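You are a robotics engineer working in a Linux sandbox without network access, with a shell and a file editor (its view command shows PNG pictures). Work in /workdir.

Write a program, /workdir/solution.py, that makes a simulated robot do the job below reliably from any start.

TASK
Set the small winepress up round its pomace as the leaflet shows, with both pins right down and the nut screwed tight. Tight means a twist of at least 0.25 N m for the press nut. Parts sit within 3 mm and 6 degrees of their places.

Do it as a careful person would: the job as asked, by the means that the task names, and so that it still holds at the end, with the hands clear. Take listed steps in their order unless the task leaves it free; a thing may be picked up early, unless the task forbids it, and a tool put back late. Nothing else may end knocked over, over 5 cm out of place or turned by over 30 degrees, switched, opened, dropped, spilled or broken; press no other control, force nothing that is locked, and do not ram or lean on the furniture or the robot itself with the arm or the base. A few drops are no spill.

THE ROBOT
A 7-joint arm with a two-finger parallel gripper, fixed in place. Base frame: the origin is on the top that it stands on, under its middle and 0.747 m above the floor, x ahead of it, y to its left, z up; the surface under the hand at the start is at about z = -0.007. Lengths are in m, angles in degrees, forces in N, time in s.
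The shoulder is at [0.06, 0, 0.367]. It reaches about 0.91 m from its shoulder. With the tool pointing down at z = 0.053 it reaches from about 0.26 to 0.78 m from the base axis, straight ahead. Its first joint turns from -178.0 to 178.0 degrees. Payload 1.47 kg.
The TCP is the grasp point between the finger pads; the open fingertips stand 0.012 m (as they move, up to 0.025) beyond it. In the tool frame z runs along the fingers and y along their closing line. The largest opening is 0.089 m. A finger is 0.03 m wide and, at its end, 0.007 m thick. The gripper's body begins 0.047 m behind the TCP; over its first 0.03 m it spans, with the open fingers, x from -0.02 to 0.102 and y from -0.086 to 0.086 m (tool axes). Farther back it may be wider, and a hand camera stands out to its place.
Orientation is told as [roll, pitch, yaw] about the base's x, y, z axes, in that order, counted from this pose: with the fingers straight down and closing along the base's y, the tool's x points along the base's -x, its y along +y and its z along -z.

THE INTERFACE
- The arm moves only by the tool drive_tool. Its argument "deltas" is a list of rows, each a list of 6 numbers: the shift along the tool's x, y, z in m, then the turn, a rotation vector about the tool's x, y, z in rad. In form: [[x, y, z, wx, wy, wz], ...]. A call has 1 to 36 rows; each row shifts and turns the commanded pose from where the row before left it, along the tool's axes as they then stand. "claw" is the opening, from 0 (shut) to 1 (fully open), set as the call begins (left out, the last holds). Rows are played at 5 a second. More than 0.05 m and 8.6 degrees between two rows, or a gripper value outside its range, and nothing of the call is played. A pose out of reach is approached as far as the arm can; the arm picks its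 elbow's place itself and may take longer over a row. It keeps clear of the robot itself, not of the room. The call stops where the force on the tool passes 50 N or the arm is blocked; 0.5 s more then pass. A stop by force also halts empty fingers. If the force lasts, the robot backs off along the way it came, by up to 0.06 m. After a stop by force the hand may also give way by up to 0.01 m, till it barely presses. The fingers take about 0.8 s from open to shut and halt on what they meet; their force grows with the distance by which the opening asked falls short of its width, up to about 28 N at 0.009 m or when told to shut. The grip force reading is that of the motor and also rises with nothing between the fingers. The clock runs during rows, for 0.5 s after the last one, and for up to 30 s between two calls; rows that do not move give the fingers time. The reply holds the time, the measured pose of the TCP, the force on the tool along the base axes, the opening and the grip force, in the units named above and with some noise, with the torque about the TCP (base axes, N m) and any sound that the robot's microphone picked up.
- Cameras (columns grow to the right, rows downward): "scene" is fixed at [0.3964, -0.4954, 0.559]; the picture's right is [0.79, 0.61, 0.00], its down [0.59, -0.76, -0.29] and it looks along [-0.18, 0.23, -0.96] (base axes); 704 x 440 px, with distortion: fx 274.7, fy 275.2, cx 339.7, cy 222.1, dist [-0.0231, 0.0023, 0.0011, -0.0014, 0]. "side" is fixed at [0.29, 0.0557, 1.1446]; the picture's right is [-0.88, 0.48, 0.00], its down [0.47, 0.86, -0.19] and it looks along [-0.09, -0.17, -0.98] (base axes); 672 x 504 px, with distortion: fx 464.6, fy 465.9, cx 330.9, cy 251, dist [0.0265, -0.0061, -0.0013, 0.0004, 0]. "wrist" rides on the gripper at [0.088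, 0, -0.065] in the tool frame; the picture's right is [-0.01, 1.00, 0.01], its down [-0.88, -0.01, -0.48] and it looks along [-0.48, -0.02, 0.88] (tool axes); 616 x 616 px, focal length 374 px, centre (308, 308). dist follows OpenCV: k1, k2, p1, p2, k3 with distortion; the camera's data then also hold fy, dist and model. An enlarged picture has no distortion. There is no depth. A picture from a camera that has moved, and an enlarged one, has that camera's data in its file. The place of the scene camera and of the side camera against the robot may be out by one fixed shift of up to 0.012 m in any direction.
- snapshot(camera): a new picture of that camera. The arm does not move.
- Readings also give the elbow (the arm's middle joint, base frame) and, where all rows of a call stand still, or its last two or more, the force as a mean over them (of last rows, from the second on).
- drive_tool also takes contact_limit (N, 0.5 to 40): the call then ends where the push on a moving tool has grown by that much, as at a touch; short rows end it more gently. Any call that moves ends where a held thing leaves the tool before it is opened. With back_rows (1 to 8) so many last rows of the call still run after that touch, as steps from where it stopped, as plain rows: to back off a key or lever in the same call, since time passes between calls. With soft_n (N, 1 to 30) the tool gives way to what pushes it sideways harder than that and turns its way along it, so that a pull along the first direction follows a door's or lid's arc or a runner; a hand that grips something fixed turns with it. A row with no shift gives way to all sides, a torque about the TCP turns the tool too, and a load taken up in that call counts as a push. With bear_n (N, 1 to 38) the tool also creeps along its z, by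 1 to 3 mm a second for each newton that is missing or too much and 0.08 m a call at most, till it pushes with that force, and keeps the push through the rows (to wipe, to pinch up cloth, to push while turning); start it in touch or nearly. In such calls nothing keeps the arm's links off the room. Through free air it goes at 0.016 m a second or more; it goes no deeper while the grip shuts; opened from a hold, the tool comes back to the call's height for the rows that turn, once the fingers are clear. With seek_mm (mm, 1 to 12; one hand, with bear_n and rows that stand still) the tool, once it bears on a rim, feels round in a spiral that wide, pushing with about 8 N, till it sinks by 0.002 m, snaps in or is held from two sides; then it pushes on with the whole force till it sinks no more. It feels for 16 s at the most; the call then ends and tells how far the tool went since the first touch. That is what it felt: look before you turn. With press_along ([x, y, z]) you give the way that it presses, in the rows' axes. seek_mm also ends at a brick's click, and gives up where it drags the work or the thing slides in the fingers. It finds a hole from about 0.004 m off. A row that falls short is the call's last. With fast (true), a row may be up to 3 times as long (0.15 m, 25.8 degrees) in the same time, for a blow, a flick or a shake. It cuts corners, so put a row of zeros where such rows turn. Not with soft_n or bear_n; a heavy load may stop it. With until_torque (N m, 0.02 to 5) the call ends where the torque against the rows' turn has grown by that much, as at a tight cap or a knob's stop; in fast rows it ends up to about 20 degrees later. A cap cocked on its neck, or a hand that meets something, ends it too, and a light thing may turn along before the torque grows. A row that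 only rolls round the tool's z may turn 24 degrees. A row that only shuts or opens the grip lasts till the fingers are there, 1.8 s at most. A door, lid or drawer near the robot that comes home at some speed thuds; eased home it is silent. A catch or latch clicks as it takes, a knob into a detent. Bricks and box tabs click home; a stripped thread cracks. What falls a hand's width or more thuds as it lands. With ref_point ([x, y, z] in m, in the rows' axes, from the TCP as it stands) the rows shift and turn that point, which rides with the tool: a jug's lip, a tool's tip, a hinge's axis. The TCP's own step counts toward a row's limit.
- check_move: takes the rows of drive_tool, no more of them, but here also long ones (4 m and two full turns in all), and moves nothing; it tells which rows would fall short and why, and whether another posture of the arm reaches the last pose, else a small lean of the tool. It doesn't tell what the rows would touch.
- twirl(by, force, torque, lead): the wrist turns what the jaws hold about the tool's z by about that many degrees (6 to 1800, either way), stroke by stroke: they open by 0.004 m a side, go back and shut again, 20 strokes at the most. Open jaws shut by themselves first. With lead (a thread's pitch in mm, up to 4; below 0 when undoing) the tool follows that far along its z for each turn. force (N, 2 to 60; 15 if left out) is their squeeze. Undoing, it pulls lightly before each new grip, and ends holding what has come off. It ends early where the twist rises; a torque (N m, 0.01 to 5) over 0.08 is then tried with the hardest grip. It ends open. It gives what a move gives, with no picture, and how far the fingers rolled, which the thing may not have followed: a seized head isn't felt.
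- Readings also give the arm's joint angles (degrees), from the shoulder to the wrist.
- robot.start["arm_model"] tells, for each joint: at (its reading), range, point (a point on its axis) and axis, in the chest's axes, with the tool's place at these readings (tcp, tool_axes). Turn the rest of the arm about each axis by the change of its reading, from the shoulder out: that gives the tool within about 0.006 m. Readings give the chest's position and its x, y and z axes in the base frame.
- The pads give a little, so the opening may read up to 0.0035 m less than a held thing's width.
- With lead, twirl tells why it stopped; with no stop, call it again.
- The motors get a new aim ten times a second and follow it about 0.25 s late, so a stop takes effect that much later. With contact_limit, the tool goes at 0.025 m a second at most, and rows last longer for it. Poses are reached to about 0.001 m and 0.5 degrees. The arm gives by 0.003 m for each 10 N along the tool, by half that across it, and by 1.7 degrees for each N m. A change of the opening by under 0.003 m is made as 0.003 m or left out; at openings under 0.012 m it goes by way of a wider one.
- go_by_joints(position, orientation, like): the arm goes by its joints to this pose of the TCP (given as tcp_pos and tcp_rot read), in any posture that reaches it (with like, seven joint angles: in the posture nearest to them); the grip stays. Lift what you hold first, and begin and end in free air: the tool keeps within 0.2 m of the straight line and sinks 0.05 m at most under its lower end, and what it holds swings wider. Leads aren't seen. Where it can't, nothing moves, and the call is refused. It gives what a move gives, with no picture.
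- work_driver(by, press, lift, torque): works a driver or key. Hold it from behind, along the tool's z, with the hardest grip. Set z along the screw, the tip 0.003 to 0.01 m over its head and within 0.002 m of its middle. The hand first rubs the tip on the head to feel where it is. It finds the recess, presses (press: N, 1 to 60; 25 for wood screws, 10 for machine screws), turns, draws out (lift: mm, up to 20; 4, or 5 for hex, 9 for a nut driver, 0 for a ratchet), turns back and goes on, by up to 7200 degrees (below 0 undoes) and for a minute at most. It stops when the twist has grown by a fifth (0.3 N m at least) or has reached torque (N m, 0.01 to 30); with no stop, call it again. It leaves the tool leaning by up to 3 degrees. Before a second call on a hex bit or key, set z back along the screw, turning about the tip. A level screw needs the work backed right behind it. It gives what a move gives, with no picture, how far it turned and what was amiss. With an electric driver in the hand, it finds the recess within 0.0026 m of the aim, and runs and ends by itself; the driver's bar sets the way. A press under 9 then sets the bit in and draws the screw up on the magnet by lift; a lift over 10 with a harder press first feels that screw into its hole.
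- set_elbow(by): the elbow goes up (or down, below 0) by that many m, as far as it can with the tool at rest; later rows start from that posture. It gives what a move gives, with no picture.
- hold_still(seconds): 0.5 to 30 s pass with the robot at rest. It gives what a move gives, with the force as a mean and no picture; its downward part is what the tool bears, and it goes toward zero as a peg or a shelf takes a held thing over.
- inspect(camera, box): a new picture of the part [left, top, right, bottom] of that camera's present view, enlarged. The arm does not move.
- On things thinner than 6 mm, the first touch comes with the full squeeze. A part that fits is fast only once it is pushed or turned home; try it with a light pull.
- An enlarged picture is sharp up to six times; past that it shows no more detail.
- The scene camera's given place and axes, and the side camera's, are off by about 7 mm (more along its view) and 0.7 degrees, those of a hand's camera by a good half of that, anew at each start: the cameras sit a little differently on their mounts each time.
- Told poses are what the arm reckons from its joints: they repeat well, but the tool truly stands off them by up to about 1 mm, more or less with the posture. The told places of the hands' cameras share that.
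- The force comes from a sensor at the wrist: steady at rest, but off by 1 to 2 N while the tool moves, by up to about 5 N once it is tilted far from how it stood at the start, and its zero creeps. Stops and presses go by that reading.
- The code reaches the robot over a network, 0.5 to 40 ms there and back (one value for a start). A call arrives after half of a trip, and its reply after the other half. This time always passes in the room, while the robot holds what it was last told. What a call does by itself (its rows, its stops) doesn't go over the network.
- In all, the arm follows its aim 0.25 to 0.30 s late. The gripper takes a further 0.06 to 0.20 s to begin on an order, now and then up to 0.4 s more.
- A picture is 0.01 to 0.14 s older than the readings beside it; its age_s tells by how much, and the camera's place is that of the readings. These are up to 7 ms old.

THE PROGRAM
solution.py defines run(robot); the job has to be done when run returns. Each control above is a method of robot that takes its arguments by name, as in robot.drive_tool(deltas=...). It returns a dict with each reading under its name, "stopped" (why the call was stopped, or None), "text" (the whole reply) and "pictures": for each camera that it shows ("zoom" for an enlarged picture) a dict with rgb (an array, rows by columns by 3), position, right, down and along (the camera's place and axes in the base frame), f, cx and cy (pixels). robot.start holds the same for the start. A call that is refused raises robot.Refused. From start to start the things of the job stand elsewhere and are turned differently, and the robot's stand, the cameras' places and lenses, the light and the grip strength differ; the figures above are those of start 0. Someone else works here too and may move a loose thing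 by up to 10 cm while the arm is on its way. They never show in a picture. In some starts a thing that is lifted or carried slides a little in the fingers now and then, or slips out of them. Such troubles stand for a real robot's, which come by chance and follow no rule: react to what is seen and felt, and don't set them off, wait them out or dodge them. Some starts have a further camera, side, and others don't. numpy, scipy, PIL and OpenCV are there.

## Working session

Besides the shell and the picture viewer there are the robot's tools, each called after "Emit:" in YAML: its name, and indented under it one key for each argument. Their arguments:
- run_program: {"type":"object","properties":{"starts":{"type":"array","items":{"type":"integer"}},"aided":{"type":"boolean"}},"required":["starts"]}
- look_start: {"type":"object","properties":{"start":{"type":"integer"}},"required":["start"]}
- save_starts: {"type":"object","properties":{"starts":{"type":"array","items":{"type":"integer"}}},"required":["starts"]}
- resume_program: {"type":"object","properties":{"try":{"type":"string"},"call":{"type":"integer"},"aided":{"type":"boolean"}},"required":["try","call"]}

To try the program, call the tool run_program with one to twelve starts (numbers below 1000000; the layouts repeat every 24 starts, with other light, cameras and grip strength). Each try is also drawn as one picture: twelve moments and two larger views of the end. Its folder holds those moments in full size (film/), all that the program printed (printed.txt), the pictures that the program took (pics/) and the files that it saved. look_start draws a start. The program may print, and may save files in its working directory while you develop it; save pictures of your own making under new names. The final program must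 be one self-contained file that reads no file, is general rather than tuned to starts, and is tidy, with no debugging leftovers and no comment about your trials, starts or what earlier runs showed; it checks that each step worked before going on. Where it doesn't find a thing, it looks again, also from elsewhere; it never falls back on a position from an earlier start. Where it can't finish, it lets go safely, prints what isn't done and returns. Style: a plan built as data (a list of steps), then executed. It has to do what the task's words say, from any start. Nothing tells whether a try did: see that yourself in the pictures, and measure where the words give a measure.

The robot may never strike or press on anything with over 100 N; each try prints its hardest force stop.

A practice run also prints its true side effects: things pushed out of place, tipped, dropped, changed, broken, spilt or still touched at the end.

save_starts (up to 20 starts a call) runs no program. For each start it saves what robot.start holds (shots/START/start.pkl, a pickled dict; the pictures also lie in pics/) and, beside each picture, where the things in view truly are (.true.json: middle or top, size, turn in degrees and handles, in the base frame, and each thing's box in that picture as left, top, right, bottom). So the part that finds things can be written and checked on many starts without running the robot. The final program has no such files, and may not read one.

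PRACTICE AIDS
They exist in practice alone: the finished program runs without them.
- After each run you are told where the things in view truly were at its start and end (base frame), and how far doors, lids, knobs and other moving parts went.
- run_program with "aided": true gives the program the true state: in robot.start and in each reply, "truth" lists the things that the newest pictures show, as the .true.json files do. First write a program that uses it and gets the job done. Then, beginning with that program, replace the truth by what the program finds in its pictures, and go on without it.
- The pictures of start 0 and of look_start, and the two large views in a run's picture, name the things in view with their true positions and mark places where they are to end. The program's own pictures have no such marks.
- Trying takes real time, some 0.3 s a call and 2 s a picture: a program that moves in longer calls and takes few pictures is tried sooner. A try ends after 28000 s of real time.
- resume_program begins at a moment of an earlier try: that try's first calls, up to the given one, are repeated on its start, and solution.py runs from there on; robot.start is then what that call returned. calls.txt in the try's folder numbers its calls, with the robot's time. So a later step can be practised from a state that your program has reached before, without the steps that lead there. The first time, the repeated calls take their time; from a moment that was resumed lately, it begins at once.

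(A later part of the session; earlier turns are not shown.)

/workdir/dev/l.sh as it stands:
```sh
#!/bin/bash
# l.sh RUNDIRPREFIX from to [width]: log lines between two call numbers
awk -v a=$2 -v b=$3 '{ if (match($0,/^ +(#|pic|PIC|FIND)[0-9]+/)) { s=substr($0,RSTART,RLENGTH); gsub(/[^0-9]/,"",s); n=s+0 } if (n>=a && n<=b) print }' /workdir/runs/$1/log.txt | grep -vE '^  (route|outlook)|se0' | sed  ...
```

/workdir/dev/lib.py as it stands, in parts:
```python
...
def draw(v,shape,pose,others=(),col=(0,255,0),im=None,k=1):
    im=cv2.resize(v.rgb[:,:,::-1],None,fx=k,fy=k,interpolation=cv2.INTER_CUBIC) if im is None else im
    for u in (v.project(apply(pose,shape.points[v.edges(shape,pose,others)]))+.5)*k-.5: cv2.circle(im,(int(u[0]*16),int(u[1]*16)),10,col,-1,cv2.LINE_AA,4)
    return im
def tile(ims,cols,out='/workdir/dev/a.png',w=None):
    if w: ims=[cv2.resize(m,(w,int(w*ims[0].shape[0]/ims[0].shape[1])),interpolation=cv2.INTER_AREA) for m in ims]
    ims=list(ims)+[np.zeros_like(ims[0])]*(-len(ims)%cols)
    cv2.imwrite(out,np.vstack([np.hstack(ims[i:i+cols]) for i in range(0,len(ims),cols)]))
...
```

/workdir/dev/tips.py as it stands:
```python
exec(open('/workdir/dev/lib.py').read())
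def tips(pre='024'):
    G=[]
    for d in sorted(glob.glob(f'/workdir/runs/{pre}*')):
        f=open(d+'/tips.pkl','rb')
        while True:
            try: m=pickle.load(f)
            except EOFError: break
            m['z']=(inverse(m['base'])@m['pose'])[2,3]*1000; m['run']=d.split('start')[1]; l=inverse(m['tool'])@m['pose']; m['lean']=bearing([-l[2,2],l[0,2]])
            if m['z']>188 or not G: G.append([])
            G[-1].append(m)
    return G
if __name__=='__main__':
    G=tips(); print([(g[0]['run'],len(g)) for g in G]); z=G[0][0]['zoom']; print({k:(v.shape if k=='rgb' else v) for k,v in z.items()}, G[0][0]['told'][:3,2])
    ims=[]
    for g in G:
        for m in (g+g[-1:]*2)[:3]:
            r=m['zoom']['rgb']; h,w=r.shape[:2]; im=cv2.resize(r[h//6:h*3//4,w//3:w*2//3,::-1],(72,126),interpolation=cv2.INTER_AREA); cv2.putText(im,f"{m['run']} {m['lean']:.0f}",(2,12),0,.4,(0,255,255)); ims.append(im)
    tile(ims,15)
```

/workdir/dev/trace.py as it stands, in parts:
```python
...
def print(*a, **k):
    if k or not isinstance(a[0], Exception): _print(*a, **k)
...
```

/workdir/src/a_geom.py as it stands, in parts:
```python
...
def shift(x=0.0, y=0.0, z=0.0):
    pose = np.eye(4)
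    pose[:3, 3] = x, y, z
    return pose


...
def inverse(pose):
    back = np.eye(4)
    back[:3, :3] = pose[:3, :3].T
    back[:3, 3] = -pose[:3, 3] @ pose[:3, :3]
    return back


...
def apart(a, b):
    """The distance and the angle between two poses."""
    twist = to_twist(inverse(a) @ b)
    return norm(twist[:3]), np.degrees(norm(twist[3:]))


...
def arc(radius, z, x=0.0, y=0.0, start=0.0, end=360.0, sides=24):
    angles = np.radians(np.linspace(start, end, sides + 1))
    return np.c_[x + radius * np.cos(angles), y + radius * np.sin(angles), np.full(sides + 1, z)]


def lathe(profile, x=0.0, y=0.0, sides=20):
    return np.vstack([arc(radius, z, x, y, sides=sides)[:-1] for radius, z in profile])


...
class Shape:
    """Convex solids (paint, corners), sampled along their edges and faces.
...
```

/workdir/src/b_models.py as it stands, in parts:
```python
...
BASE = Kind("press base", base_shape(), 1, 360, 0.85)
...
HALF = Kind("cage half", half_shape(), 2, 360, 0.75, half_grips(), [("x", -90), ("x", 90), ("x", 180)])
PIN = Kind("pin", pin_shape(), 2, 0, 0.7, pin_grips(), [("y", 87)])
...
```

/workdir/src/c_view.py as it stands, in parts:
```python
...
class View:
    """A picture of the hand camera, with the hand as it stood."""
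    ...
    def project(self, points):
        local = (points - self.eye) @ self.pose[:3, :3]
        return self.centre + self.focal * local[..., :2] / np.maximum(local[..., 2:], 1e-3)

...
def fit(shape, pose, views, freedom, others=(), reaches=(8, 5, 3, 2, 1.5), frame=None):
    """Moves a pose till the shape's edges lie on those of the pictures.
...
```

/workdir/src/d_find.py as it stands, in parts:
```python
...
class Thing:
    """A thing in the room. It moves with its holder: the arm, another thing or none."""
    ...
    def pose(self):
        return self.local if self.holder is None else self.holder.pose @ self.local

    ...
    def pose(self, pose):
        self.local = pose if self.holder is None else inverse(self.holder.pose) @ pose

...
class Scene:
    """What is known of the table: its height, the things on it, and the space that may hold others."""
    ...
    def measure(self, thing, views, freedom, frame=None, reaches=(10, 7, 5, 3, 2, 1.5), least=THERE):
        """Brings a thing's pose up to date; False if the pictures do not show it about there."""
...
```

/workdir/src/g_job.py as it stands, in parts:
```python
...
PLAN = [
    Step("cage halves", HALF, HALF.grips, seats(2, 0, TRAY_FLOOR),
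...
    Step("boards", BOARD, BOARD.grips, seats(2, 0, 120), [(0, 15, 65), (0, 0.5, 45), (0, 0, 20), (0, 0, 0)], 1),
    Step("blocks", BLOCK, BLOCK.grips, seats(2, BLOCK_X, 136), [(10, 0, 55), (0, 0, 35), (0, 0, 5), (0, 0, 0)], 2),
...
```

```bash
cd /workdir && dev/l.sh 024_start47 150 400 400 | grep -E 'pin \(held\)|cl3|VERIFY|x2 cage half|^choose' | sed -E 's/ Mz[-0-9.]+ o.* g[0-9]+//; s/^(#[0-9]+) [0-9.]+ dr[0-9]+ \{cl3\}/\1/; s/cage //; s/ d=\[[^]]*\]//; s/ yaw.* tilt//; s/ \(held\)//; s/ cpu.*//' | awk '/^#25[7-9]|^PIC25[7-9]/{skip=1} /^choose/{skip=0} !skip' | grep -vE '^#.*H\[[^ ]* [^ ]* (19|20|17|14)[0-9]\.[0-9] .*\] *$' | cut -c1-100 | head -64
```

```text
pic153x2 half 0.77 at[0.8 1.0 45.3 179.7 -0.5 -0.3] err[-1.5 1.3 -1.1] 0.6/0
VERIFY half 1.3/0.8 n2@153
choose cost 15.9 g13 w16 pick[-96 512 128 -156 19 -1] put[-71 298 172 -67 18 0]
choose cost 15.9 g13 w16 pick[-94 569 128 -83 18 -1] put[-71 298 172 -67 18 0]
PIC165x1 pin 0.95 at[360.5 84.6 60.4 -115.0 1.0 -2.2] err[0.2 0.3 -0.5] 2.4/2
pic169x1 pin 0.88 at[84.6 -0.1 200.1 -0.5 0 -0.2] err[0.2 1.7 -0.7] 0.3/0
pic172x1 pin 0.93 at[85.5 -0.4 177.7 -0.8 0.4 -0.1] err[-0.4 1.2 -0.1] 0.4/0
PIC175x1 pin 0.86 at[85.5 1.0 147.9 0.5 -1.2 -0.8] err[0.1 2.0 -2.0] 1.4/1
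#178 H[85.5 0.1 95.6 -0.1 -0.2 -0.1] F[-0.2,0.1,-0.7] 
#179 H[85.3 0.1 47.6 -0.1 -0.2 -0.1] F[-0.3,0.3,0.7] row 34: touch
PIC188x2 half 0.79 at[0.8 0.6 45.1 0.5 0 -0.2] err[-0.4 -0.8 -1.0] 0.2/0
VERIFY pin 1.0/0.0 n3@188
choose cost 16.3 g13 w16 pick[-93 555 128 -158 19 0] put[-32 286 172 74 18 0]
PIC202x1 pin 0.84 at[378.5 130.7 60.6 -112.8 -0.8 -0.9] err[0 0.5 -0.4] 1.2/1
pic209x1 pin 0.96 at[-83.9 -0.4 200.0 -179.9 -0.3 0.2] err[-1.2 -0.9 -0.6] 0.3/0
PIC213x1 pin 0.96 at[-84.7 -0.2 177.4 -177.2 -0.2 0] err[-0.6 -0.1 -1.3] 0.1/0
PIC218x1 pin 0.93 at[-83.7 1.1 148.6 176.8 -0.8 -0.4] err[-1.5 -0.7 -1.1] 0.9/0
#224 H[-85.6 0.1 144.3 -179.9 -0.2 -0.1] F[-0.6,0.2,0.5] row 6: touch
PIC225x1 pin 0.94 at[-80.2 -0.3 144.6 -179.5 -3.1 0.1] err[-2.9 -2.9 -1.2] 3.1/1
#230 H[-87.2 0.5 91.6 180.0 0.2 0.1] F[0.8,0.8,0.2] 
#231 H[-87.6 0 82.3 180.0 0.2 0.1] F[0.6,0.7,-0.2] row 9: touch
PIC232x1 pin 0.92 at[-96.2 1.0 83.2 178.7 5.0 -0.2] err[-2.6 -1.4 -0.8] 5.1/8
#236 H[-85.2 -0.1 80.4 -180.0 0.4 -0.1] F[1.8,0.3,-0.5] row 4: touch
PIC237x1 pin 0.88 at[-93.3 -0.5 82.0 -179.7 3.4 0.1] err[-4.3 -3.7 0.2] 3.5/13
#241 H[-85.8 -0.5 80.0 -179.6 -0.3 -0.2] F[1.8,0.4,-0.1] row 4: touch
PIC242x1 pin 0.85 at[-92.8 -0.3 79.4 -179.9 4.5 -0.1] err[-5.7 -5.6 -1.5] 4.6/15
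#246 H[-83.0 -0.2 74.6 179.8 -0.1 0] F[2.4,1.8,0.8] row 8: touch
PIC247x1 pin 0.79 at[-94.3 -0.2 78.1 179.6 4.3 0] err[-6.3 -4.8 1.2] 4.4/19
#251 H[-85.3 -0.2 73.6 -179.8 0.5 -0.1] F[2.0,1.7,0.5] row 4: touch
PIC252x1 pin 0.80 at[-90.4 0.7 71.6 179.6 4.4 -0.5] err[-10.1 -10.0 -3.3] 4.5/25
#256 H[-88.2 0.4 59.1 179.9 -0.6 0.4] F[2.2,1.5,0] row 13: touch
choose cost 15.0 g37 w16 pick[-31 286 273 72 73 -3] put[-91 562 111 110 79 -1]
PIC277x1 pin 0.92 at[364.4 134.6 66.8 -113.4 8.2 -3.5] err[2.9 1.4 -0.7] 9.0/7
#282 H[379.0 131.1 39.3 -113.5 -0.3 0.1] F[-0.6,-0.2,0.8] row 5: touch
pic283x1 pin 0.94 at[375.1 132.6 38.4 -113.5 1.4 -0.6] err[3.8 1.2 -2.4] 1.6/2
#286 H[377.1 131.9 38.3 -113.5 0.3 0] F[-0.5,-0.1,0.3] row 4: touch
PIC287x1 pin 0.95 at[378.2 131.5 39.6 -113.5 0.2 0] err[3.1 1.3 -1.2] 0.3/3
#291 H[378.9 130.6 39.5 -113.4 -0.1 0.3] F[-0.5,0.3,0.4] row 3: touch
pic292x1 pin 0.94 at[382.6 129.1 40.1 -113.4 -1.6 1.0] err[1.4 0.7 -0.8] 1.9/4
#295 H[378.6 131.6 40.2 -112.9 -0.3 0] F[-0.4,0,0.6] row 3: touch
PIC296x1 pin 0.94 at[374.6 133.8 40.7 -112.9 1.8 -1.1] err[3.3 0.8 -0.2] 2.1/2
#300 H[378.7 129.7 40.6 -113.6 0.2 0] F[-0.3,-0.4,0.6] row 3: touch
pic301x1 pin 0.94 at[380.7 128.3 40.8 -113.6 -0.6 0.6] err[1.1 1.0 0] 0.8/4
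#304 H[376.0 131.6 40.8 -113.2 -0.1 -0.2] F[-0.1,-0.1,0.6] row 3: touch
pic305x1 pin 0.95 at[376.6 131.5 42.1 -113.2 -0.2 -0.2] err[0.5 0.8 1.3] 0.3/3
#307 H[380.8 129.4 42.1 -113.7 -0.1 0.4] F[-0.2,0.2,0.6] row 3: touch
pic308x1 pin 0.95 at[380.7 129.2 41.7 -113.7 -0.2 0.5] err[1.4 0.2 0.9] 0.5/3
#312 H[374.6 133.5 7.3 -113.1 0 -0.1] F[-0.5,0,1.4] row 27: touch
PIC324x2 half 0.73 at[1.5 -1.0 45.2 2.0 0.2 0] err[1.1 -0.3 -0.8] 0.2/0
choose cost 16.3 g7 w16 pick[-93 561 138 -159 20 0] put[-34 286 179 46 20 0]
PIC343x1 pin 0.89 at[381.3 126.4 57.9 -80.4 -2.6 0.5] err[-0.8 0 0] 2.6/3
pic351x1 pin 0.82 at[-83.5 0 199.5 179.4 -0.3 -0.3] err[-1.3 0 -1.0] 0.4/0
PIC354x1 pin 0.82 at[-85.7 0 178.2 180.0 -0.7 0.5] err[0.3 -0.3 -0.3] 0.9/0
pic358x1 pin 0.87 at[-85.3 0.2 148.3 -179.8 0.8 -0.3] err[0.4 -0.2 -0.2] 0.9/1
#364 H[-85.2 -0.2 145.0 -179.8 0.2 -0.2] F[-0.4,0.3,0.7] row 6: touch
PIC365x1 pin 0.84 at[-85.9 -0.5 146.0 -179.4 -0.3 0.5] err[0.6 0.9 0.5] 0.5/1
#368 H[-86.2 0.7 146.0 -179.9 -0.1 0.1] F[-0.3,-0.1,0.6] row 3: touch
pic369x1 pin 0.85 at[-86.5 1.1 145.6 179.9 0.3 -0.2] err[1.3 0.6 0] 0.4/1
#374 H[-83.7 0.5 145.3 179.9 0.1 0.2] F[-0.5,-0.2,0.4] row 3: touch
PIC375x1 pin 0.88 at[-82.9 0.2 145.2 177.3 0 0.1] err[0.5 0.6 -0.4] 0.1/0
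#380 H[-85.0 1.4 145.6 179.8 0 0.1] F[-0.3,0.1,0.4] row 4: touch
PIC381x1 pin 0.84 at[-84.1 1.4 145.4 176.9 -0.4 0.1] err[0.6 -0.1 -0.2] 0.4/0
#386 H[-85.6 -1.0 145.3 -179.9 -0.1 -0.3] F[-0.2,0.2,0.5] row 4: touch
PIC387x1 pin 0.89 at[-85.3 -1.2 145.2 177.7 -0.2 -0.2] err[0.3 0.4 -0.5] 0.3/1
```

```bash
cd /workdir && export OMP_NUM_THREADS=1 && cat > /tmp/q.py <<'E'
exec(open('/workdir/dev/tips.py').read().split("if __name__")[0])
LUG = Shape([("red", lathe([(8.7, -6.5), (8.7, 0)], sides=36))], [arc(3.7, 0, sides=24)], step=1.0)
ims=[]
for g in tips():
    m=g[2]; mount=inverse(m['told'])@m['vpose']; T=m['told']
    z=View(m['zoom'],mount,m['tool'],m['opening']); w=View(dict(rgb=m['rgb'],position=T[:3,3],right=T[:3,0],down=T[:3,1],along=T[:3,2],f=m['f'],cx=m['centre'][0]+.5,cy=m['centre'][1]+.5),mount,m['tool'],m['opening'])
    s=Scene(); b=Thing(BASE,m['base']); H=[Thing(HALF,x,b) for x in PLAN[0].seats]; pin=Thing(PIN,m['pose']); s.things=[b,*H,pin]
    lug=shift(-.085,0,.0995); h=min(H,key=lambda h:apart(h.pose@lug,pin.pose)[0]); p0=h.pose@lug
    ok=s.measure(h,[w],h.freedom); p1=h.pose@lug
    p2=fit(LUG,p1,[z],(1,1,.1,.1,.1,.1),[(PIN.shape,pin.pose)],(12,8,5,3,2))
    print(m['run'],int(ok),(inverse(p0)@p1)[:3,3].round(4)*1000,(inverse(p1)@p2)[:2,3].round(4)*1000,end=' | ')
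    im=draw(z,LUG,p1,[(PIN.shape,pin.pose)],(255,255,0)); im=draw(z,LUG,p2,[(PIN.shape,pin.pose)],im=im); ims.append(cv2.resize(cv2.getRectSubPix(im,(200,200),tuple(z.project(p2[:3,3]))),(140,140),interpolation=cv2.INTER_AREA))
tile(ims,6)
E
python3 /tmp/q.py
```

```text
47 1 [ 0.1  0.2 -0.3] [ 0.2 -0.8] | 47 1 [ 0.1 -0.4  0.1] [ 0.3 -0.3] | 47 1 [ 1.7 -3.5 -0.2] [ 0.2 -0.4] | 48 1 [-1.3  0.1  0.2] [ 0.2 -0.7] | 48 1 [0.2 0.9 0.1] [ 0.2 -0.4] | 49 1 [-0.1 -0.5  0.3] [ 0.3 -0.6] | 49 1 [ 0.6 -0.2  0.5] [ 0.2 -0.1] | 50 1 [-1.2  0.6  0.1] [ 0.  -0.5] | 50 1 [ 1.2 -0.7 -0.1] [ 0.2 -0.4] | 57 1 [-0.1  0.5  0.2] [ 0.1 -0.6] | 57 1 [ 1.1 -0.1 -0.3] [ 0.1 -0.7] | 59 1 [-0.2  0.4 -0.4] [ 0.  -0.8] | 59 1 [-0.6  1.4  0.1] [ 0.4 -0.4] | 60 1 [ 0.3 -0.   0.4] [ 0.2 -0.3] | 60 1 [-0.8  0.2  0. ] [ 0.1 -0.7] | 67 1 [-0.3 -0.3  0.2] [-0.  -0.5] | 67 1 [0.3 1.  0.1] [-0.1 -0.2] | 
```

View /workdir/dev/a.png

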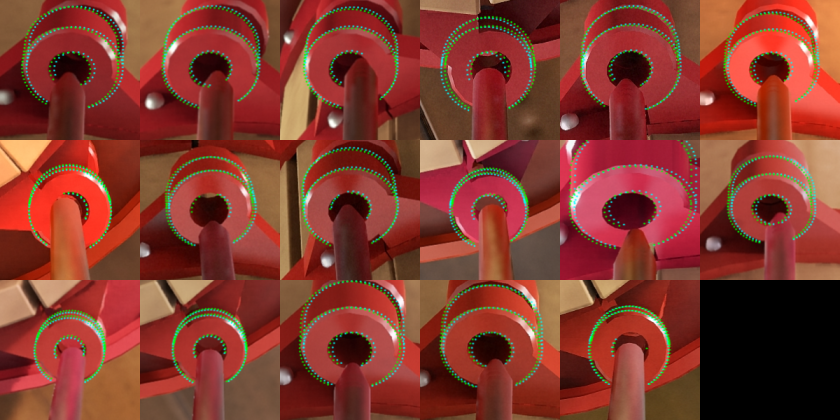

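```bash
cd /workdir && wc src/*.py && cat src/g_job.py
```

```text
  212   947  7737 src/a_geom.py
  275  1928 13573 src/b_models.py
  254  1607 13090 src/c_view.py
  257  1552 12785 src/d_find.py
  151   803  7561 src/e_arm.py
  280  1914 16010 src/f_plan.py
  502  2657 23464 src/g_job.py
 1931 11408 94220 total


# ---------------------------------------------------------------- looking and handling

class Job:
    def __init__(self, robot):
        self.arm = Arm(robot)
        self.kinematics = self.arm.kinematics
        self.scene = Scene()
        self.planner = Planner(self.kinematics, self.scene)
        self.base = self.scene.lost[0]
        self.held = self.grip = None
        self.tight = False
        self.troubles = Trouble, robot.Refused
        self.circles = itertools.cycle((0.46, 0.36, 0.54))

    # ---- moving about

    def travel(self, goal, opening=None):
        """Brings the tool to a pose in free air, slowly and by feel where the way is tight."""
        arm = self.arm
        for tools, tight in self.planner.route(arm.aim, goal, round(max(arm.opening, opening or 0)), self.held):
            free = arm.follow(tools, opening, **({"contact_limit": 8} if tight else {}))
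            self.check_hold()
            if not free:
                self.planner.shunned.append(goal)
                raise Trouble("the arm did not get there")
            if not tight:
                arm.mend_posture()

    def sweep_to(self, polar):
        kinematics = self.kinematics
        if not self.arm.follow(kinematics.sweep([kinematics.to_polar(self.arm.aim), polar]), rest=1):
            raise Trouble("the arm was stopped")

    # ---- finding things

    def overview(self, distance):
        """Pictures of the whole table from above."""
        arm, views = self.arm, []
        here = self.kinematics.to_polar(arm.aim)[0]
        arm.rise(0.48 - arm.aim[2, 3], 0.045, opening=WIDEST)
        arm.take_posture(self.kinematics.from_polar([here, 0.42, 0.5, 0, -27, 0]))
        for angle in np.linspace(-100, 88, 8)[::1 if here < 0 else -1]:
            self.sweep_to([angle, distance, 0.5, 0, -27, 0])
            views.append(arm.look())
        return views

    def find_base(self, views):
        """Finds the base and looks at it from four sides; while it is bare, that also tells how the camera sits."""
        arm, scene, base = self.arm, self.scene, self.base
        base.pose = Search(views, REACH_LOW, REACH_HIGH, scene.table, 0.005).likely(base.shape, np.eye(4), 0, 1)[0][1]
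        angle, distance = self.kinematics.to_polar(base.pose @ DOWN)[:2]
        self.sweep_to([angle, distance, 0.45, -135, 0, 0])
        close = []
        for spin in (-135, -45, 45, 135):
            self.sweep_to([angle, distance, 0.33, spin, 0, 0])
            close.append(arm.look())

        def refine():
            if all(thing.holder is None for thing in scene.things):
                base.pose, arm.mount = calibrate(base.shape, base.pose, views + close)
                scene.table = base.pose[2, 3]
                for view in views + close:
                    view.pose = view.told @ arm.mount

        base.pose = fit(base.shape, base.pose, close, (8, 8, 8, 0.01, 0.01, 0.1), scene.besides(), (18, 14, 10, 6))
        refine()
        x, y = centre = base.pose[:2, 3]
        search = Search(close, centre - 0.145, centre + 0.145, scene.table, 0.002)
        marks = search.likely(Shape(*base_marks()), np.eye(4), 360, 1)[0][1]
        base.pose = fit(base.shape, shift(x, y, scene.table) @ turn("z", yaw_of(marks)), close, STANDING, scene.besides())
        refine()
        if likeness(base.shape, base.pose, close, scene.besides()) < 0.65:
            raise Trouble("the press base was not found")
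        scene.regain(base)
        return close

    def survey(self):
        """Looks all over the table for the lost things and for free space, each time from elsewhere."""
        scene, views = self.scene, self.overview(next(self.circles))
        close = self.find_base(views) if self.base in scene.lost else []
        search = Search(views + close, REACH_LOW, REACH_HIGH, scene.table, 0.0025)
        for thing in list(scene.lost):
            scene.find(thing, search, close=False)
        if close:
            scene.carve(views + close)

    def look_at(self, thing, views=()):
        """These pictures and two more of the thing's place, from other sides."""
        arm, views = self.arm, list(views)
        for _ in range(2):
            self.travel(self.planner.outlook(thing.middle, arm.aim, views, thing), WIDEST)
            views.append(arm.look())
        return views

    def review(self, *things):
        """Looks whether these things and those round the first are where they were, and finds those that are not."""
        scene, views, middle = self.scene, self.look_at(things[0]), things[0].middle
        for thing in list(scene.things):
            plain = sum(view.share(thing.shape, thing.pose, scene.besides(thing)) for view in views) > 1.3
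            if thing in things or plain and norm(thing.middle - middle) < 0.25 and (not thing.holder or self.base in things):
                if not scene.measure(thing, views, thing.freedom):
                    scene.lose(thing)
            if self.base in scene.lost:
                raise Trouble("the press base is not where it was")
        near = [thing for thing in scene.lost if norm((thing.middle - middle)[:2]) < 0.25]
        if near:
            views = self.look_at(near[0], views)
        for thing in near:
            centre = thing.middle[:2]
            scene.find(thing, Search(views, centre - 0.27, centre + 0.27, scene.table, 0.0025), close=True)
        if any(thing in scene.lost for thing in things):
            self.planner.shunned += [view.tool for view in views]

    def seek(self, thing):
        """Looks for a lost thing where it was last, then all over the table, then closely at the likeliest spot."""
        last = thing.pose
        for look in (lambda: self.review(thing), self.survey, lambda: self.review(thing)):
            look()
            if thing not in self.scene.lost:
                return
        thing.pose = last
        raise Trouble(f"a {thing.kind.name} was not found")

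    # ---- measuring

    def check_hold(self):
        if self.held and abs(self.arm.opening - self.grip.width + 1) > 4.5:
            raise Trouble(f"the fingers do not hold the {self.held.kind.name}")

    def sight(self):
        """Measures the held thing and the base in one picture, where enough of them is in sight."""
        self.check_hold()
        scene, thing, base, view = self.scene, self.held, self.base, self.arm.look()
        if len(view.edges(thing.shape, thing.pose, scene.besides(thing))) > 0.6 * len(view.edges(thing.shape, thing.pose)):
            pinch = self.arm.pose @ self.grip.anchor
            if not (scene.measure(thing, [view], (2, 0.3, 2, 0.8, 4, 3), pinch, least=SURE)
                    or scene.measure(thing, [view], (3, 0.9, 4, 4, 8, 5), pinch, (14, 10, 7, 5, 3, 2, 1.5), FOUND)):
                raise Trouble(f"the {thing.kind.name} is not in the fingers as it was")
        near = norm((thing.middle - base.middle)[:2]) < 0.13
        if near and len(view.edges(base.shape, base.pose, scene.besides(base))) > 60:
            if not scene.measure(base, [view], (0.5, 0.5, 0.1, 0.01, 0.01, 0.1), reaches=(5, 3, 2, 1.5)):
                raise Trouble("the press base is not where it was")

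    def at(self, seat, x=0.0, y=0.0, z=0.0, yaw=0.0):
        """The pose that lies off a seat by so many millimetres along its axes."""
        return self.base.pose @ seat @ shift(x * MM, y * MM, z * MM) @ turn("z", yaw)

    def offset(self, seat):
        """How far the held thing is off a seat (mm)."""
        return (inverse(self.at(seat)) @ self.held.pose)[:3, 3] / MM

    def turned_to(self, thing, seat):
        """The seat, turned as the thing allows so that it comes nearest to how the thing lies."""
        if thing.kind.symmetry and thing.kind is not NUT:
            return min((seat @ spin for spin in thing.kind.turns), key=lambda turned: apart(thing.pose, self.at(turned))[1])
        return seat @ turn("z", yaw_of(inverse(self.at(seat)) @ thing.pose))

    def misfit(self, thing, seat):
        """How far (mm) a thing is off its place in a seat, sideways and in height; a degree counts as 0.6 mm sideways."""
        place, points = self.at(self.turned_to(thing, seat)), np.vstack([np.zeros(3), thing.shape.middle, thing.shape.cloud])
        misses = (apply(thing.pose, points) - apply(place, points)) / MM
        return (max(*norm(misses[:2, :2]), 0.6 * apart(thing.pose, place)[1]),
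                max(misses[:, 2].max(), -misses[:, 2].min() / 2))

    def seat_near(self, thing, aside, above):
        """The seat that a thing is off by no more than this (mm), if there is one."""
        return next((seat for step in PLAN if step.kind is thing.kind for seat in step.seats
                     if np.less(self.misfit(thing, seat), (aside, above)).all()), None)

    # ---- taking and putting

    def grasp(self, move):
        """Brings the open hand to a thing, looks at it once more and shuts the fingers on it."""
        arm, thing, grip = self.arm, move.thing, move.grip
        thing.pose = thing.pose @ move.take
        self.travel(thing.pose @ grip.tool @ shift(z=-HOVER), grip.opening)
        self.planner.shunned.append(arm.aim)
        if not self.scene.measure(thing, [arm.look()], np.minimum(thing.freedom, STANDING)):
            raise Trouble(f"the {thing.kind.name} is not where it was")
        arm.line(thing.pose @ grip.tool @ shift(z=-0.04), rest=1)
        arm.trim()
        if not arm.line(thing.pose @ grip.tool, 4 * MM, contact_limit=4):
            arm.line(arm.aim @ shift(z=-0.04))
            raise Trouble("the fingers met something")
        arm.set_fingers(0)
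        self.held, self.grip = thing, grip
        thing.pose, thing.seat = thing.pose @ inverse(move.put), None
        thing.give_to(arm)
        self.check_hold()
        self.planner.shunned.pop()

    def lift(self):
        """Raises the held thing till it is clear of all that stands round it."""
        self.check_hold()
        body, cloud = apply(self.held.pose, self.held.shape.cloud), self.scene.cloud(self.held)
        near = cloud[cKDTree(body[:, :2]).query(cloud[:, :2], distance_upper_bound=6 * MM)[0] < 1]
        rise = max(near[:, 2].max(initial=-1) - body[:, 2].min(), 0) + 0.02
        if not self.carry(shift(z=rise) @ self.arm.aim @ self.held.local, 5 * MM, contact_limit=12):
            raise Trouble(f"the {self.held.kind.name} is caught")

    def carry(self, pose, step=0.045, **options):
        """Moves the held thing straight to a pose; True if nothing stopped it."""
        free = self.arm.line(pose @ inverse(self.held.local), step, **options)
        self.check_hold()
        return free

    def poise(self, pose, within=0.45):
        """Brings the held thing to a pose close by, within so many millimetres."""
        for _ in range(3):
            distance, angle = apart(self.held.pose, pose)
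            if distance < within * MM and angle < 0.8:
                break
            self.arm.trim(self.held.local)
            self.carry(pose, rest=3, contact_limit=6)

    def lower(self, seat, gap):
        """Lowers the held thing to within gap (mm) of a seat; where it meets a rim, it feels round for the way on."""
        height, tries = max(self.offset(seat)[2] - 1.2, 0), 0
        feelers = apply(turn("z", bearing((inverse(self.at(seat)) @ self.arm.aim)[:, 1])), FEELERS)
        for _ in range(14):
            self.poise(self.at(seat, *feelers[tries, :2], height + 1.2))
            self.carry(self.at(seat, *feelers[tries, :2], -6), 1.5 * MM, contact_limit=3)
            sunk = height - self.offset(seat)[2]
            height -= sunk
            if height < gap:
                return
            self.sight()
            tries = 0 if sunk > 4 and tries else tries + 1
        raise Stuck(f"the {self.held.kind.name} does not go right down")

    def let_go(self, holder=None):
        arm = self.arm
        self.held.give_to(holder)
        self.held = None
        arm.set_fingers(max(self.grip.opening, arm.opening + 8))
        arm.line(arm.aim @ shift(z=-HOVER), 0.012)

    def park(self, way):
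        """Sets the held thing down off the press."""
        self.travel(way[0] @ inverse(self.held.local))
        with suppress(Trouble):
            self.sight()
        self.carry(way[1], 4 * MM, contact_limit=4)
        if tilt_of(way[-1]) < 1:
            self.lower(inverse(self.base.pose) @ way[-1], 15)
        else:
            self.set_down()
        self.let_go()

    def set_down(self):
        """Lowers the held thing where it is, till it touches."""
        fall = apply(self.held.pose, self.held.shape.cloud)[:, 2].min() - self.scene.table + 0.01
        self.arm.rise(-fall, 2 * MM, contact_limit=3)

    def aside(self, thing, grips):
        """A move that sets a thing down on a free spot, as nearly upright as the hand can."""
        kind = thing.kind
        for tilt in (0, 30, 50, 70):
            tilts = [turn("y", tilt) @ turn("z", side) for side in range(0, max(kind.symmetry, 1) if tilt else 1, 90)]
            goals = self.planner.stops(thing, tilts)
            move = goals and self.planner.choose(thing, grips, goals)
            if move:
                return move
        return None

    def free_hand(self):
        """Leaves the hand empty: what it still holds is set down, where it is if there is no better place."""
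        arm, thing = self.arm, self.held
        if thing and self.seat_near(thing, 12, 14) is None:
            with suppress(*self.troubles):
                self.lift()
                move = self.aside(thing, [Grip(inverse(thing.local), self.grip.anchor, self.grip.width, 0)])
                if move:
                    thing.pose = thing.pose @ inverse(move.put)
                    self.park(move.way)
        if self.held:
            if arm.opening > 3:
                self.set_down()
                self.let_go()
            self.held = None
            self.scene.lose(thing)

    # ---- the steps

    def free_seats(self, step):
        return [seat for seat in step.seats if all(thing.seat is not seat for thing in self.scene.things)]

    def plan(self, step, thing):
        """The next move that brings a thing toward a free seat, and that seat if it gets there."""
        kind, planner, move = thing.kind, self.planner, None
        seat = self.seat_near(thing, step.way[step.entry][1] + 12, step.way[step.entry][2] + 5)
        seats = self.free_seats(step)
        if any(seat is free for free in seats):
            move = planner.slide(thing, step.grips, [(self.at(self.turned_to(thing, seat)), 0.0)])
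            if move:
                return move, seat
        seats = [(seat, yaw) for seat in seats for yaw in step.yaws]
        goals = [[self.at(seat @ turn("z", yaw), *offset) for offset in step.way] for seat, yaw in seats]
        if not self.scene.roofed(thing):
            move = planner.choose(thing, step.grips, goals)
            if not move or move.cost > 2.2 * HANDLING:
                move = planner.choose(thing, kind.grips, goals, planner.stops(thing, kind.rests), step.grips)
            if move:
                return move, next((seat for (seat, _), way in zip(seats, goals) if way is move.way), None)
            move = self.aside(thing, kind.grips)
        move = move or planner.slide(thing, kind.grips, planner.lanes(thing))
        if not move:
            raise Trouble(f"the hand cannot get at the {kind.name}")
        move.cost = 9 * HANDLING
        return move, None

    def deliver(self, step, seat):
        """Brings the held thing along the step's way and puts it in; where it is stopped, it backs out and starts anew."""
        for _ in range(3):
            passed = []
            try:
                for offset in step.way[:step.entry + 1]:
                    free = self.carry(self.at(seat, *offset), 4 * MM, contact_limit=3)
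                    self.sight()
                    if not free and norm(self.offset(seat) - offset) > 2:
                        raise Stuck
                    self.poise(self.at(seat, *offset), 1.0)
                    passed.append(offset)
                return step.action(self, seat)
            except Stuck:
                for offset in reversed(passed):
                    self.carry(self.at(seat, *offset), contact_limit=10)
        raise Trouble(f"the {step.kind.name} does not go into its place")

    def advance(self, step):
        """Moves one part of a step: to its seat if that can be done with one grip."""
        scene = self.scene
        for thing in [thing for thing in scene.lost if thing.kind is step.kind]:
            self.seek(thing)
        loose = [thing for thing in scene.all_of(step.kind) if thing.seat is None]
        move, seat = min((self.plan(step, thing) for thing in loose), key=lambda plan: plan[0].cost)
        thing, before = move.thing, {thing: thing.middle for thing in scene.things}
        self.review(thing)
        if thing in scene.lost or any(norm(other.middle - before[other]) > 4 * MM for other in before):
            return
        self.grasp(move)
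        if move.lifts:
            self.lift()
            self.sight()
        if seat is None and move.lifts:
            self.park(move.way)
        elif seat is None:
            self.carry(shift(z=MM) @ move.way[-1], contact_limit=6)
            self.let_go()
        else:
            thing.nudges = 0 if move.lifts else thing.nudges + 1
            if move.lifts:
                self.travel(move.way[0] @ inverse(thing.local))
                self.deliver(step, self.turned_to(thing, seat))
            else:
                step.action(self, self.turned_to(thing, seat))
            self.inspect(thing)

    def inspect(self, *things):
        """Looks at the press and notes which parts sit in their places."""
        self.review(*things, self.base)
        covered = False
        for step in PLAN[::-1]:
            for thing in self.scene.all_of(step.kind):
                thing.seat = self.seat_near(thing, 5 if covered else step.slack + 0.5 * thing.nudges, 4)
                if thing.kind is NUT and not self.tight:
                    thing.seat = None
                if thing.seat is not None:
                    thing.give_to(self.base)
                    thing.local[2, 3] = thing.seat[2, 3]
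            covered |= len(self.free_seats(step)) < len(step.seats)

    def recover(self):
        """Empties the hand and finds out how the press stands."""
        self.free_hand()
        if self.base in self.scene.lost:
            self.survey()
        self.inspect()


FEELERS = [(x, y, 0) for x, y in [(0, 0), (0, 1.2), (0, -1.2), (1, 0), (-1, 0), (0, 2.6), (0, -2.6), (0, 4.2), (0, -4.2),
                                  (1.5, 1.5), (-1.5, -1.5), (1.5, -1.5), (-1.5, 1.5), (0, 0), (0, 0)]]
FORK, CATCH, PITCH, TWIST = 70, 57.0, 2.0, 0.45


def set_in(job, seat):
    """Sets the held part down in its seat."""
    job.lower(seat, 2.5 if job.held.kind is PIN else 5.0)
    job.held.pose = job.at(seat, *job.offset(seat)[:2] / 2)
    job.let_go(job.base)


def slide_in(job, seat):
    """Slides the held half home on the tray's floor, so that its lugs pass those of its mate."""
    job.set_down()
    job.carry(job.at(seat, z=job.offset(seat)[2] - 0.4), 3 * MM, contact_limit=6)
    job.sight()
    job.poise(job.at(seat, z=job.offset(seat)[2] / 2 + 0.5), 0.5)
    job.set_down()
    job.let_go(job.base)


def tighten(arm, unloaded):
    """Turns on by small steps till the twist at rest is ample; False if it does not get so."""
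    for _ in range(24):
        arm.follow([arm.aim @ turn("z", 1.5)], rest=3)
        if arm.twist - unloaded > TWIST:
            return True
    return False


def screw_on(job, seat):
    """Sets the held nut on the spindle and turns it down by its handle, half a turn at a time.

    The fingers stand FORK millimetres open; they meet the handle's two arms at CATCH degrees from its line.
    """
    arm, nut = job.arm, job.held
    if job.offset(seat)[2] > 13:
        job.lower(seat, 13)
    job.let_go(job.base)
    angle, distance = job.kinematics.to_polar(job.base.pose @ DOWN)[:2]

    def fork(height, spin):
        return np.array([angle, distance, nut.pose[2, 3] + (height + fingertip(FORK)) * MM, spin, 0, 0])

    arm.set_fingers(FORK)
    for _ in range(20):
        if not job.scene.measure(nut, [arm.look()], (0.4, 0.4, 1, 0.3, 0.3, 5)):
            raise Trouble("the nut is not on the spindle as it was")
        first = (yaw_of(nut.pose) - angle - CATCH + 70) % 180 - 70
        job.sweep_to(fork(38, first + 12))
        if not arm.line(job.kinematics.from_polar(fork(10, first + 12)), contact_limit=5, rest=2):
            arm.rise(0.03)
            raise Trouble("the fingers met something")
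        unloaded = arm.twist
        stroke = [job.kinematics.from_polar(fork(10, spin)) for spin in np.arange(first + 6, -96, -6)]
        job.tight = not arm.follow(stroke, until_torque=0.15) and tighten(arm, unloaded)
        last = job.kinematics.to_polar(arm.pose)[3]
        nut.pose = nut.pose @ shift(z=(last - first) / 360 * PITCH * MM) @ turn("z", last - first)
        arm.follow([job.kinematics.from_polar(fork(height, last + 7)) for height in (10, 10, 24, 38)])
        if job.tight:
            return
    raise Trouble("the nut does not get tight")


@dataclass(eq=False)
class Step:
    """A step of the leaflet.

    seats are the places of its parts in the base's axes. A part comes to a seat by a way of offsets (mm)
    in the seat's axes, turned by one of the yaws; from the entry-th offset on, the action puts it in.
    It has to end within slack (mm) of the seat.
    """
    name: str
    kind: Kind
    grips: list
    seats: list
    way: list
    entry: int
    action: object = set_in
    slack: float = 2.4
    yaws: tuple = (0,)


def seats(count, x, z):
    return [turn("z", 180 * side) @ shift(x * MM, 0, z * MM) for side in range(count)]


PLAN = [
    Step("cage halves", HALF, HALF.grips, seats(2, 0, TRAY_FLOOR),
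         [(0, 50, 68), (0, 22, 62), (0, 22, 3), (0, 11, 0), (0, 0, 0)], 2, slide_in, slack=1.8),
    Step("pins", PIN, [grip for grip in PIN.grips if grip.shows([0, 0, 0], PIN.shape.hulls[1:])], seats(2, SOCKET_X, 48), [(0, 0, 152), (0, 0, 130), (0, 0, 101), (0, 0, 40), (0, 0, 0)], 2, slack=6.0),
    Step("boards", BOARD, BOARD.grips, seats(2, 0, 120), [(0, 15, 65), (0, 0.5, 45), (0, 0, 20), (0, 0, 0)], 1),
    Step("blocks", BLOCK, BLOCK.grips, seats(2, BLOCK_X, 136), [(10, 0, 55), (0, 0, 35), (0, 0, 5), (0, 0, 0)], 2),
    Step("plate", PLATE, PLATE.grips, seats(1, 0, 170), [(0, 0, 75), (0, 0, 53), (0, 0, 0)], 1, slack=3.5),
    Step("nut", NUT, NUT.grips, seats(1, 0, 198), [(0, 0, 46), (0, 0, 24), (0, 0, 10)], 1, screw_on, slack=3.5,
         yaws=tuple(range(0, 180, 30))),
]


def run(robot):
    job = Job(robot)
    settled, rounds = False, Counter()
    while max(rounds.values(), default=0) < 12:
        rounds[sum(len(job.free_seats(step)) for step in PLAN)] += 1
        try:
            if not settled:
                job.recover()
            step = next((step for step in PLAN if job.free_seats(step)), None)
            if step is None:
                return
            job.advance(step)
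            settled = True
        except job.troubles as trouble:
            print(trouble)
            settled = False
    with suppress(*job.troubles):
        job.free_hand()
        job.arm.rise(0.05)
    print("Not done:", ", ".join(step.name for step in PLAN if job.free_seats(step)))
```

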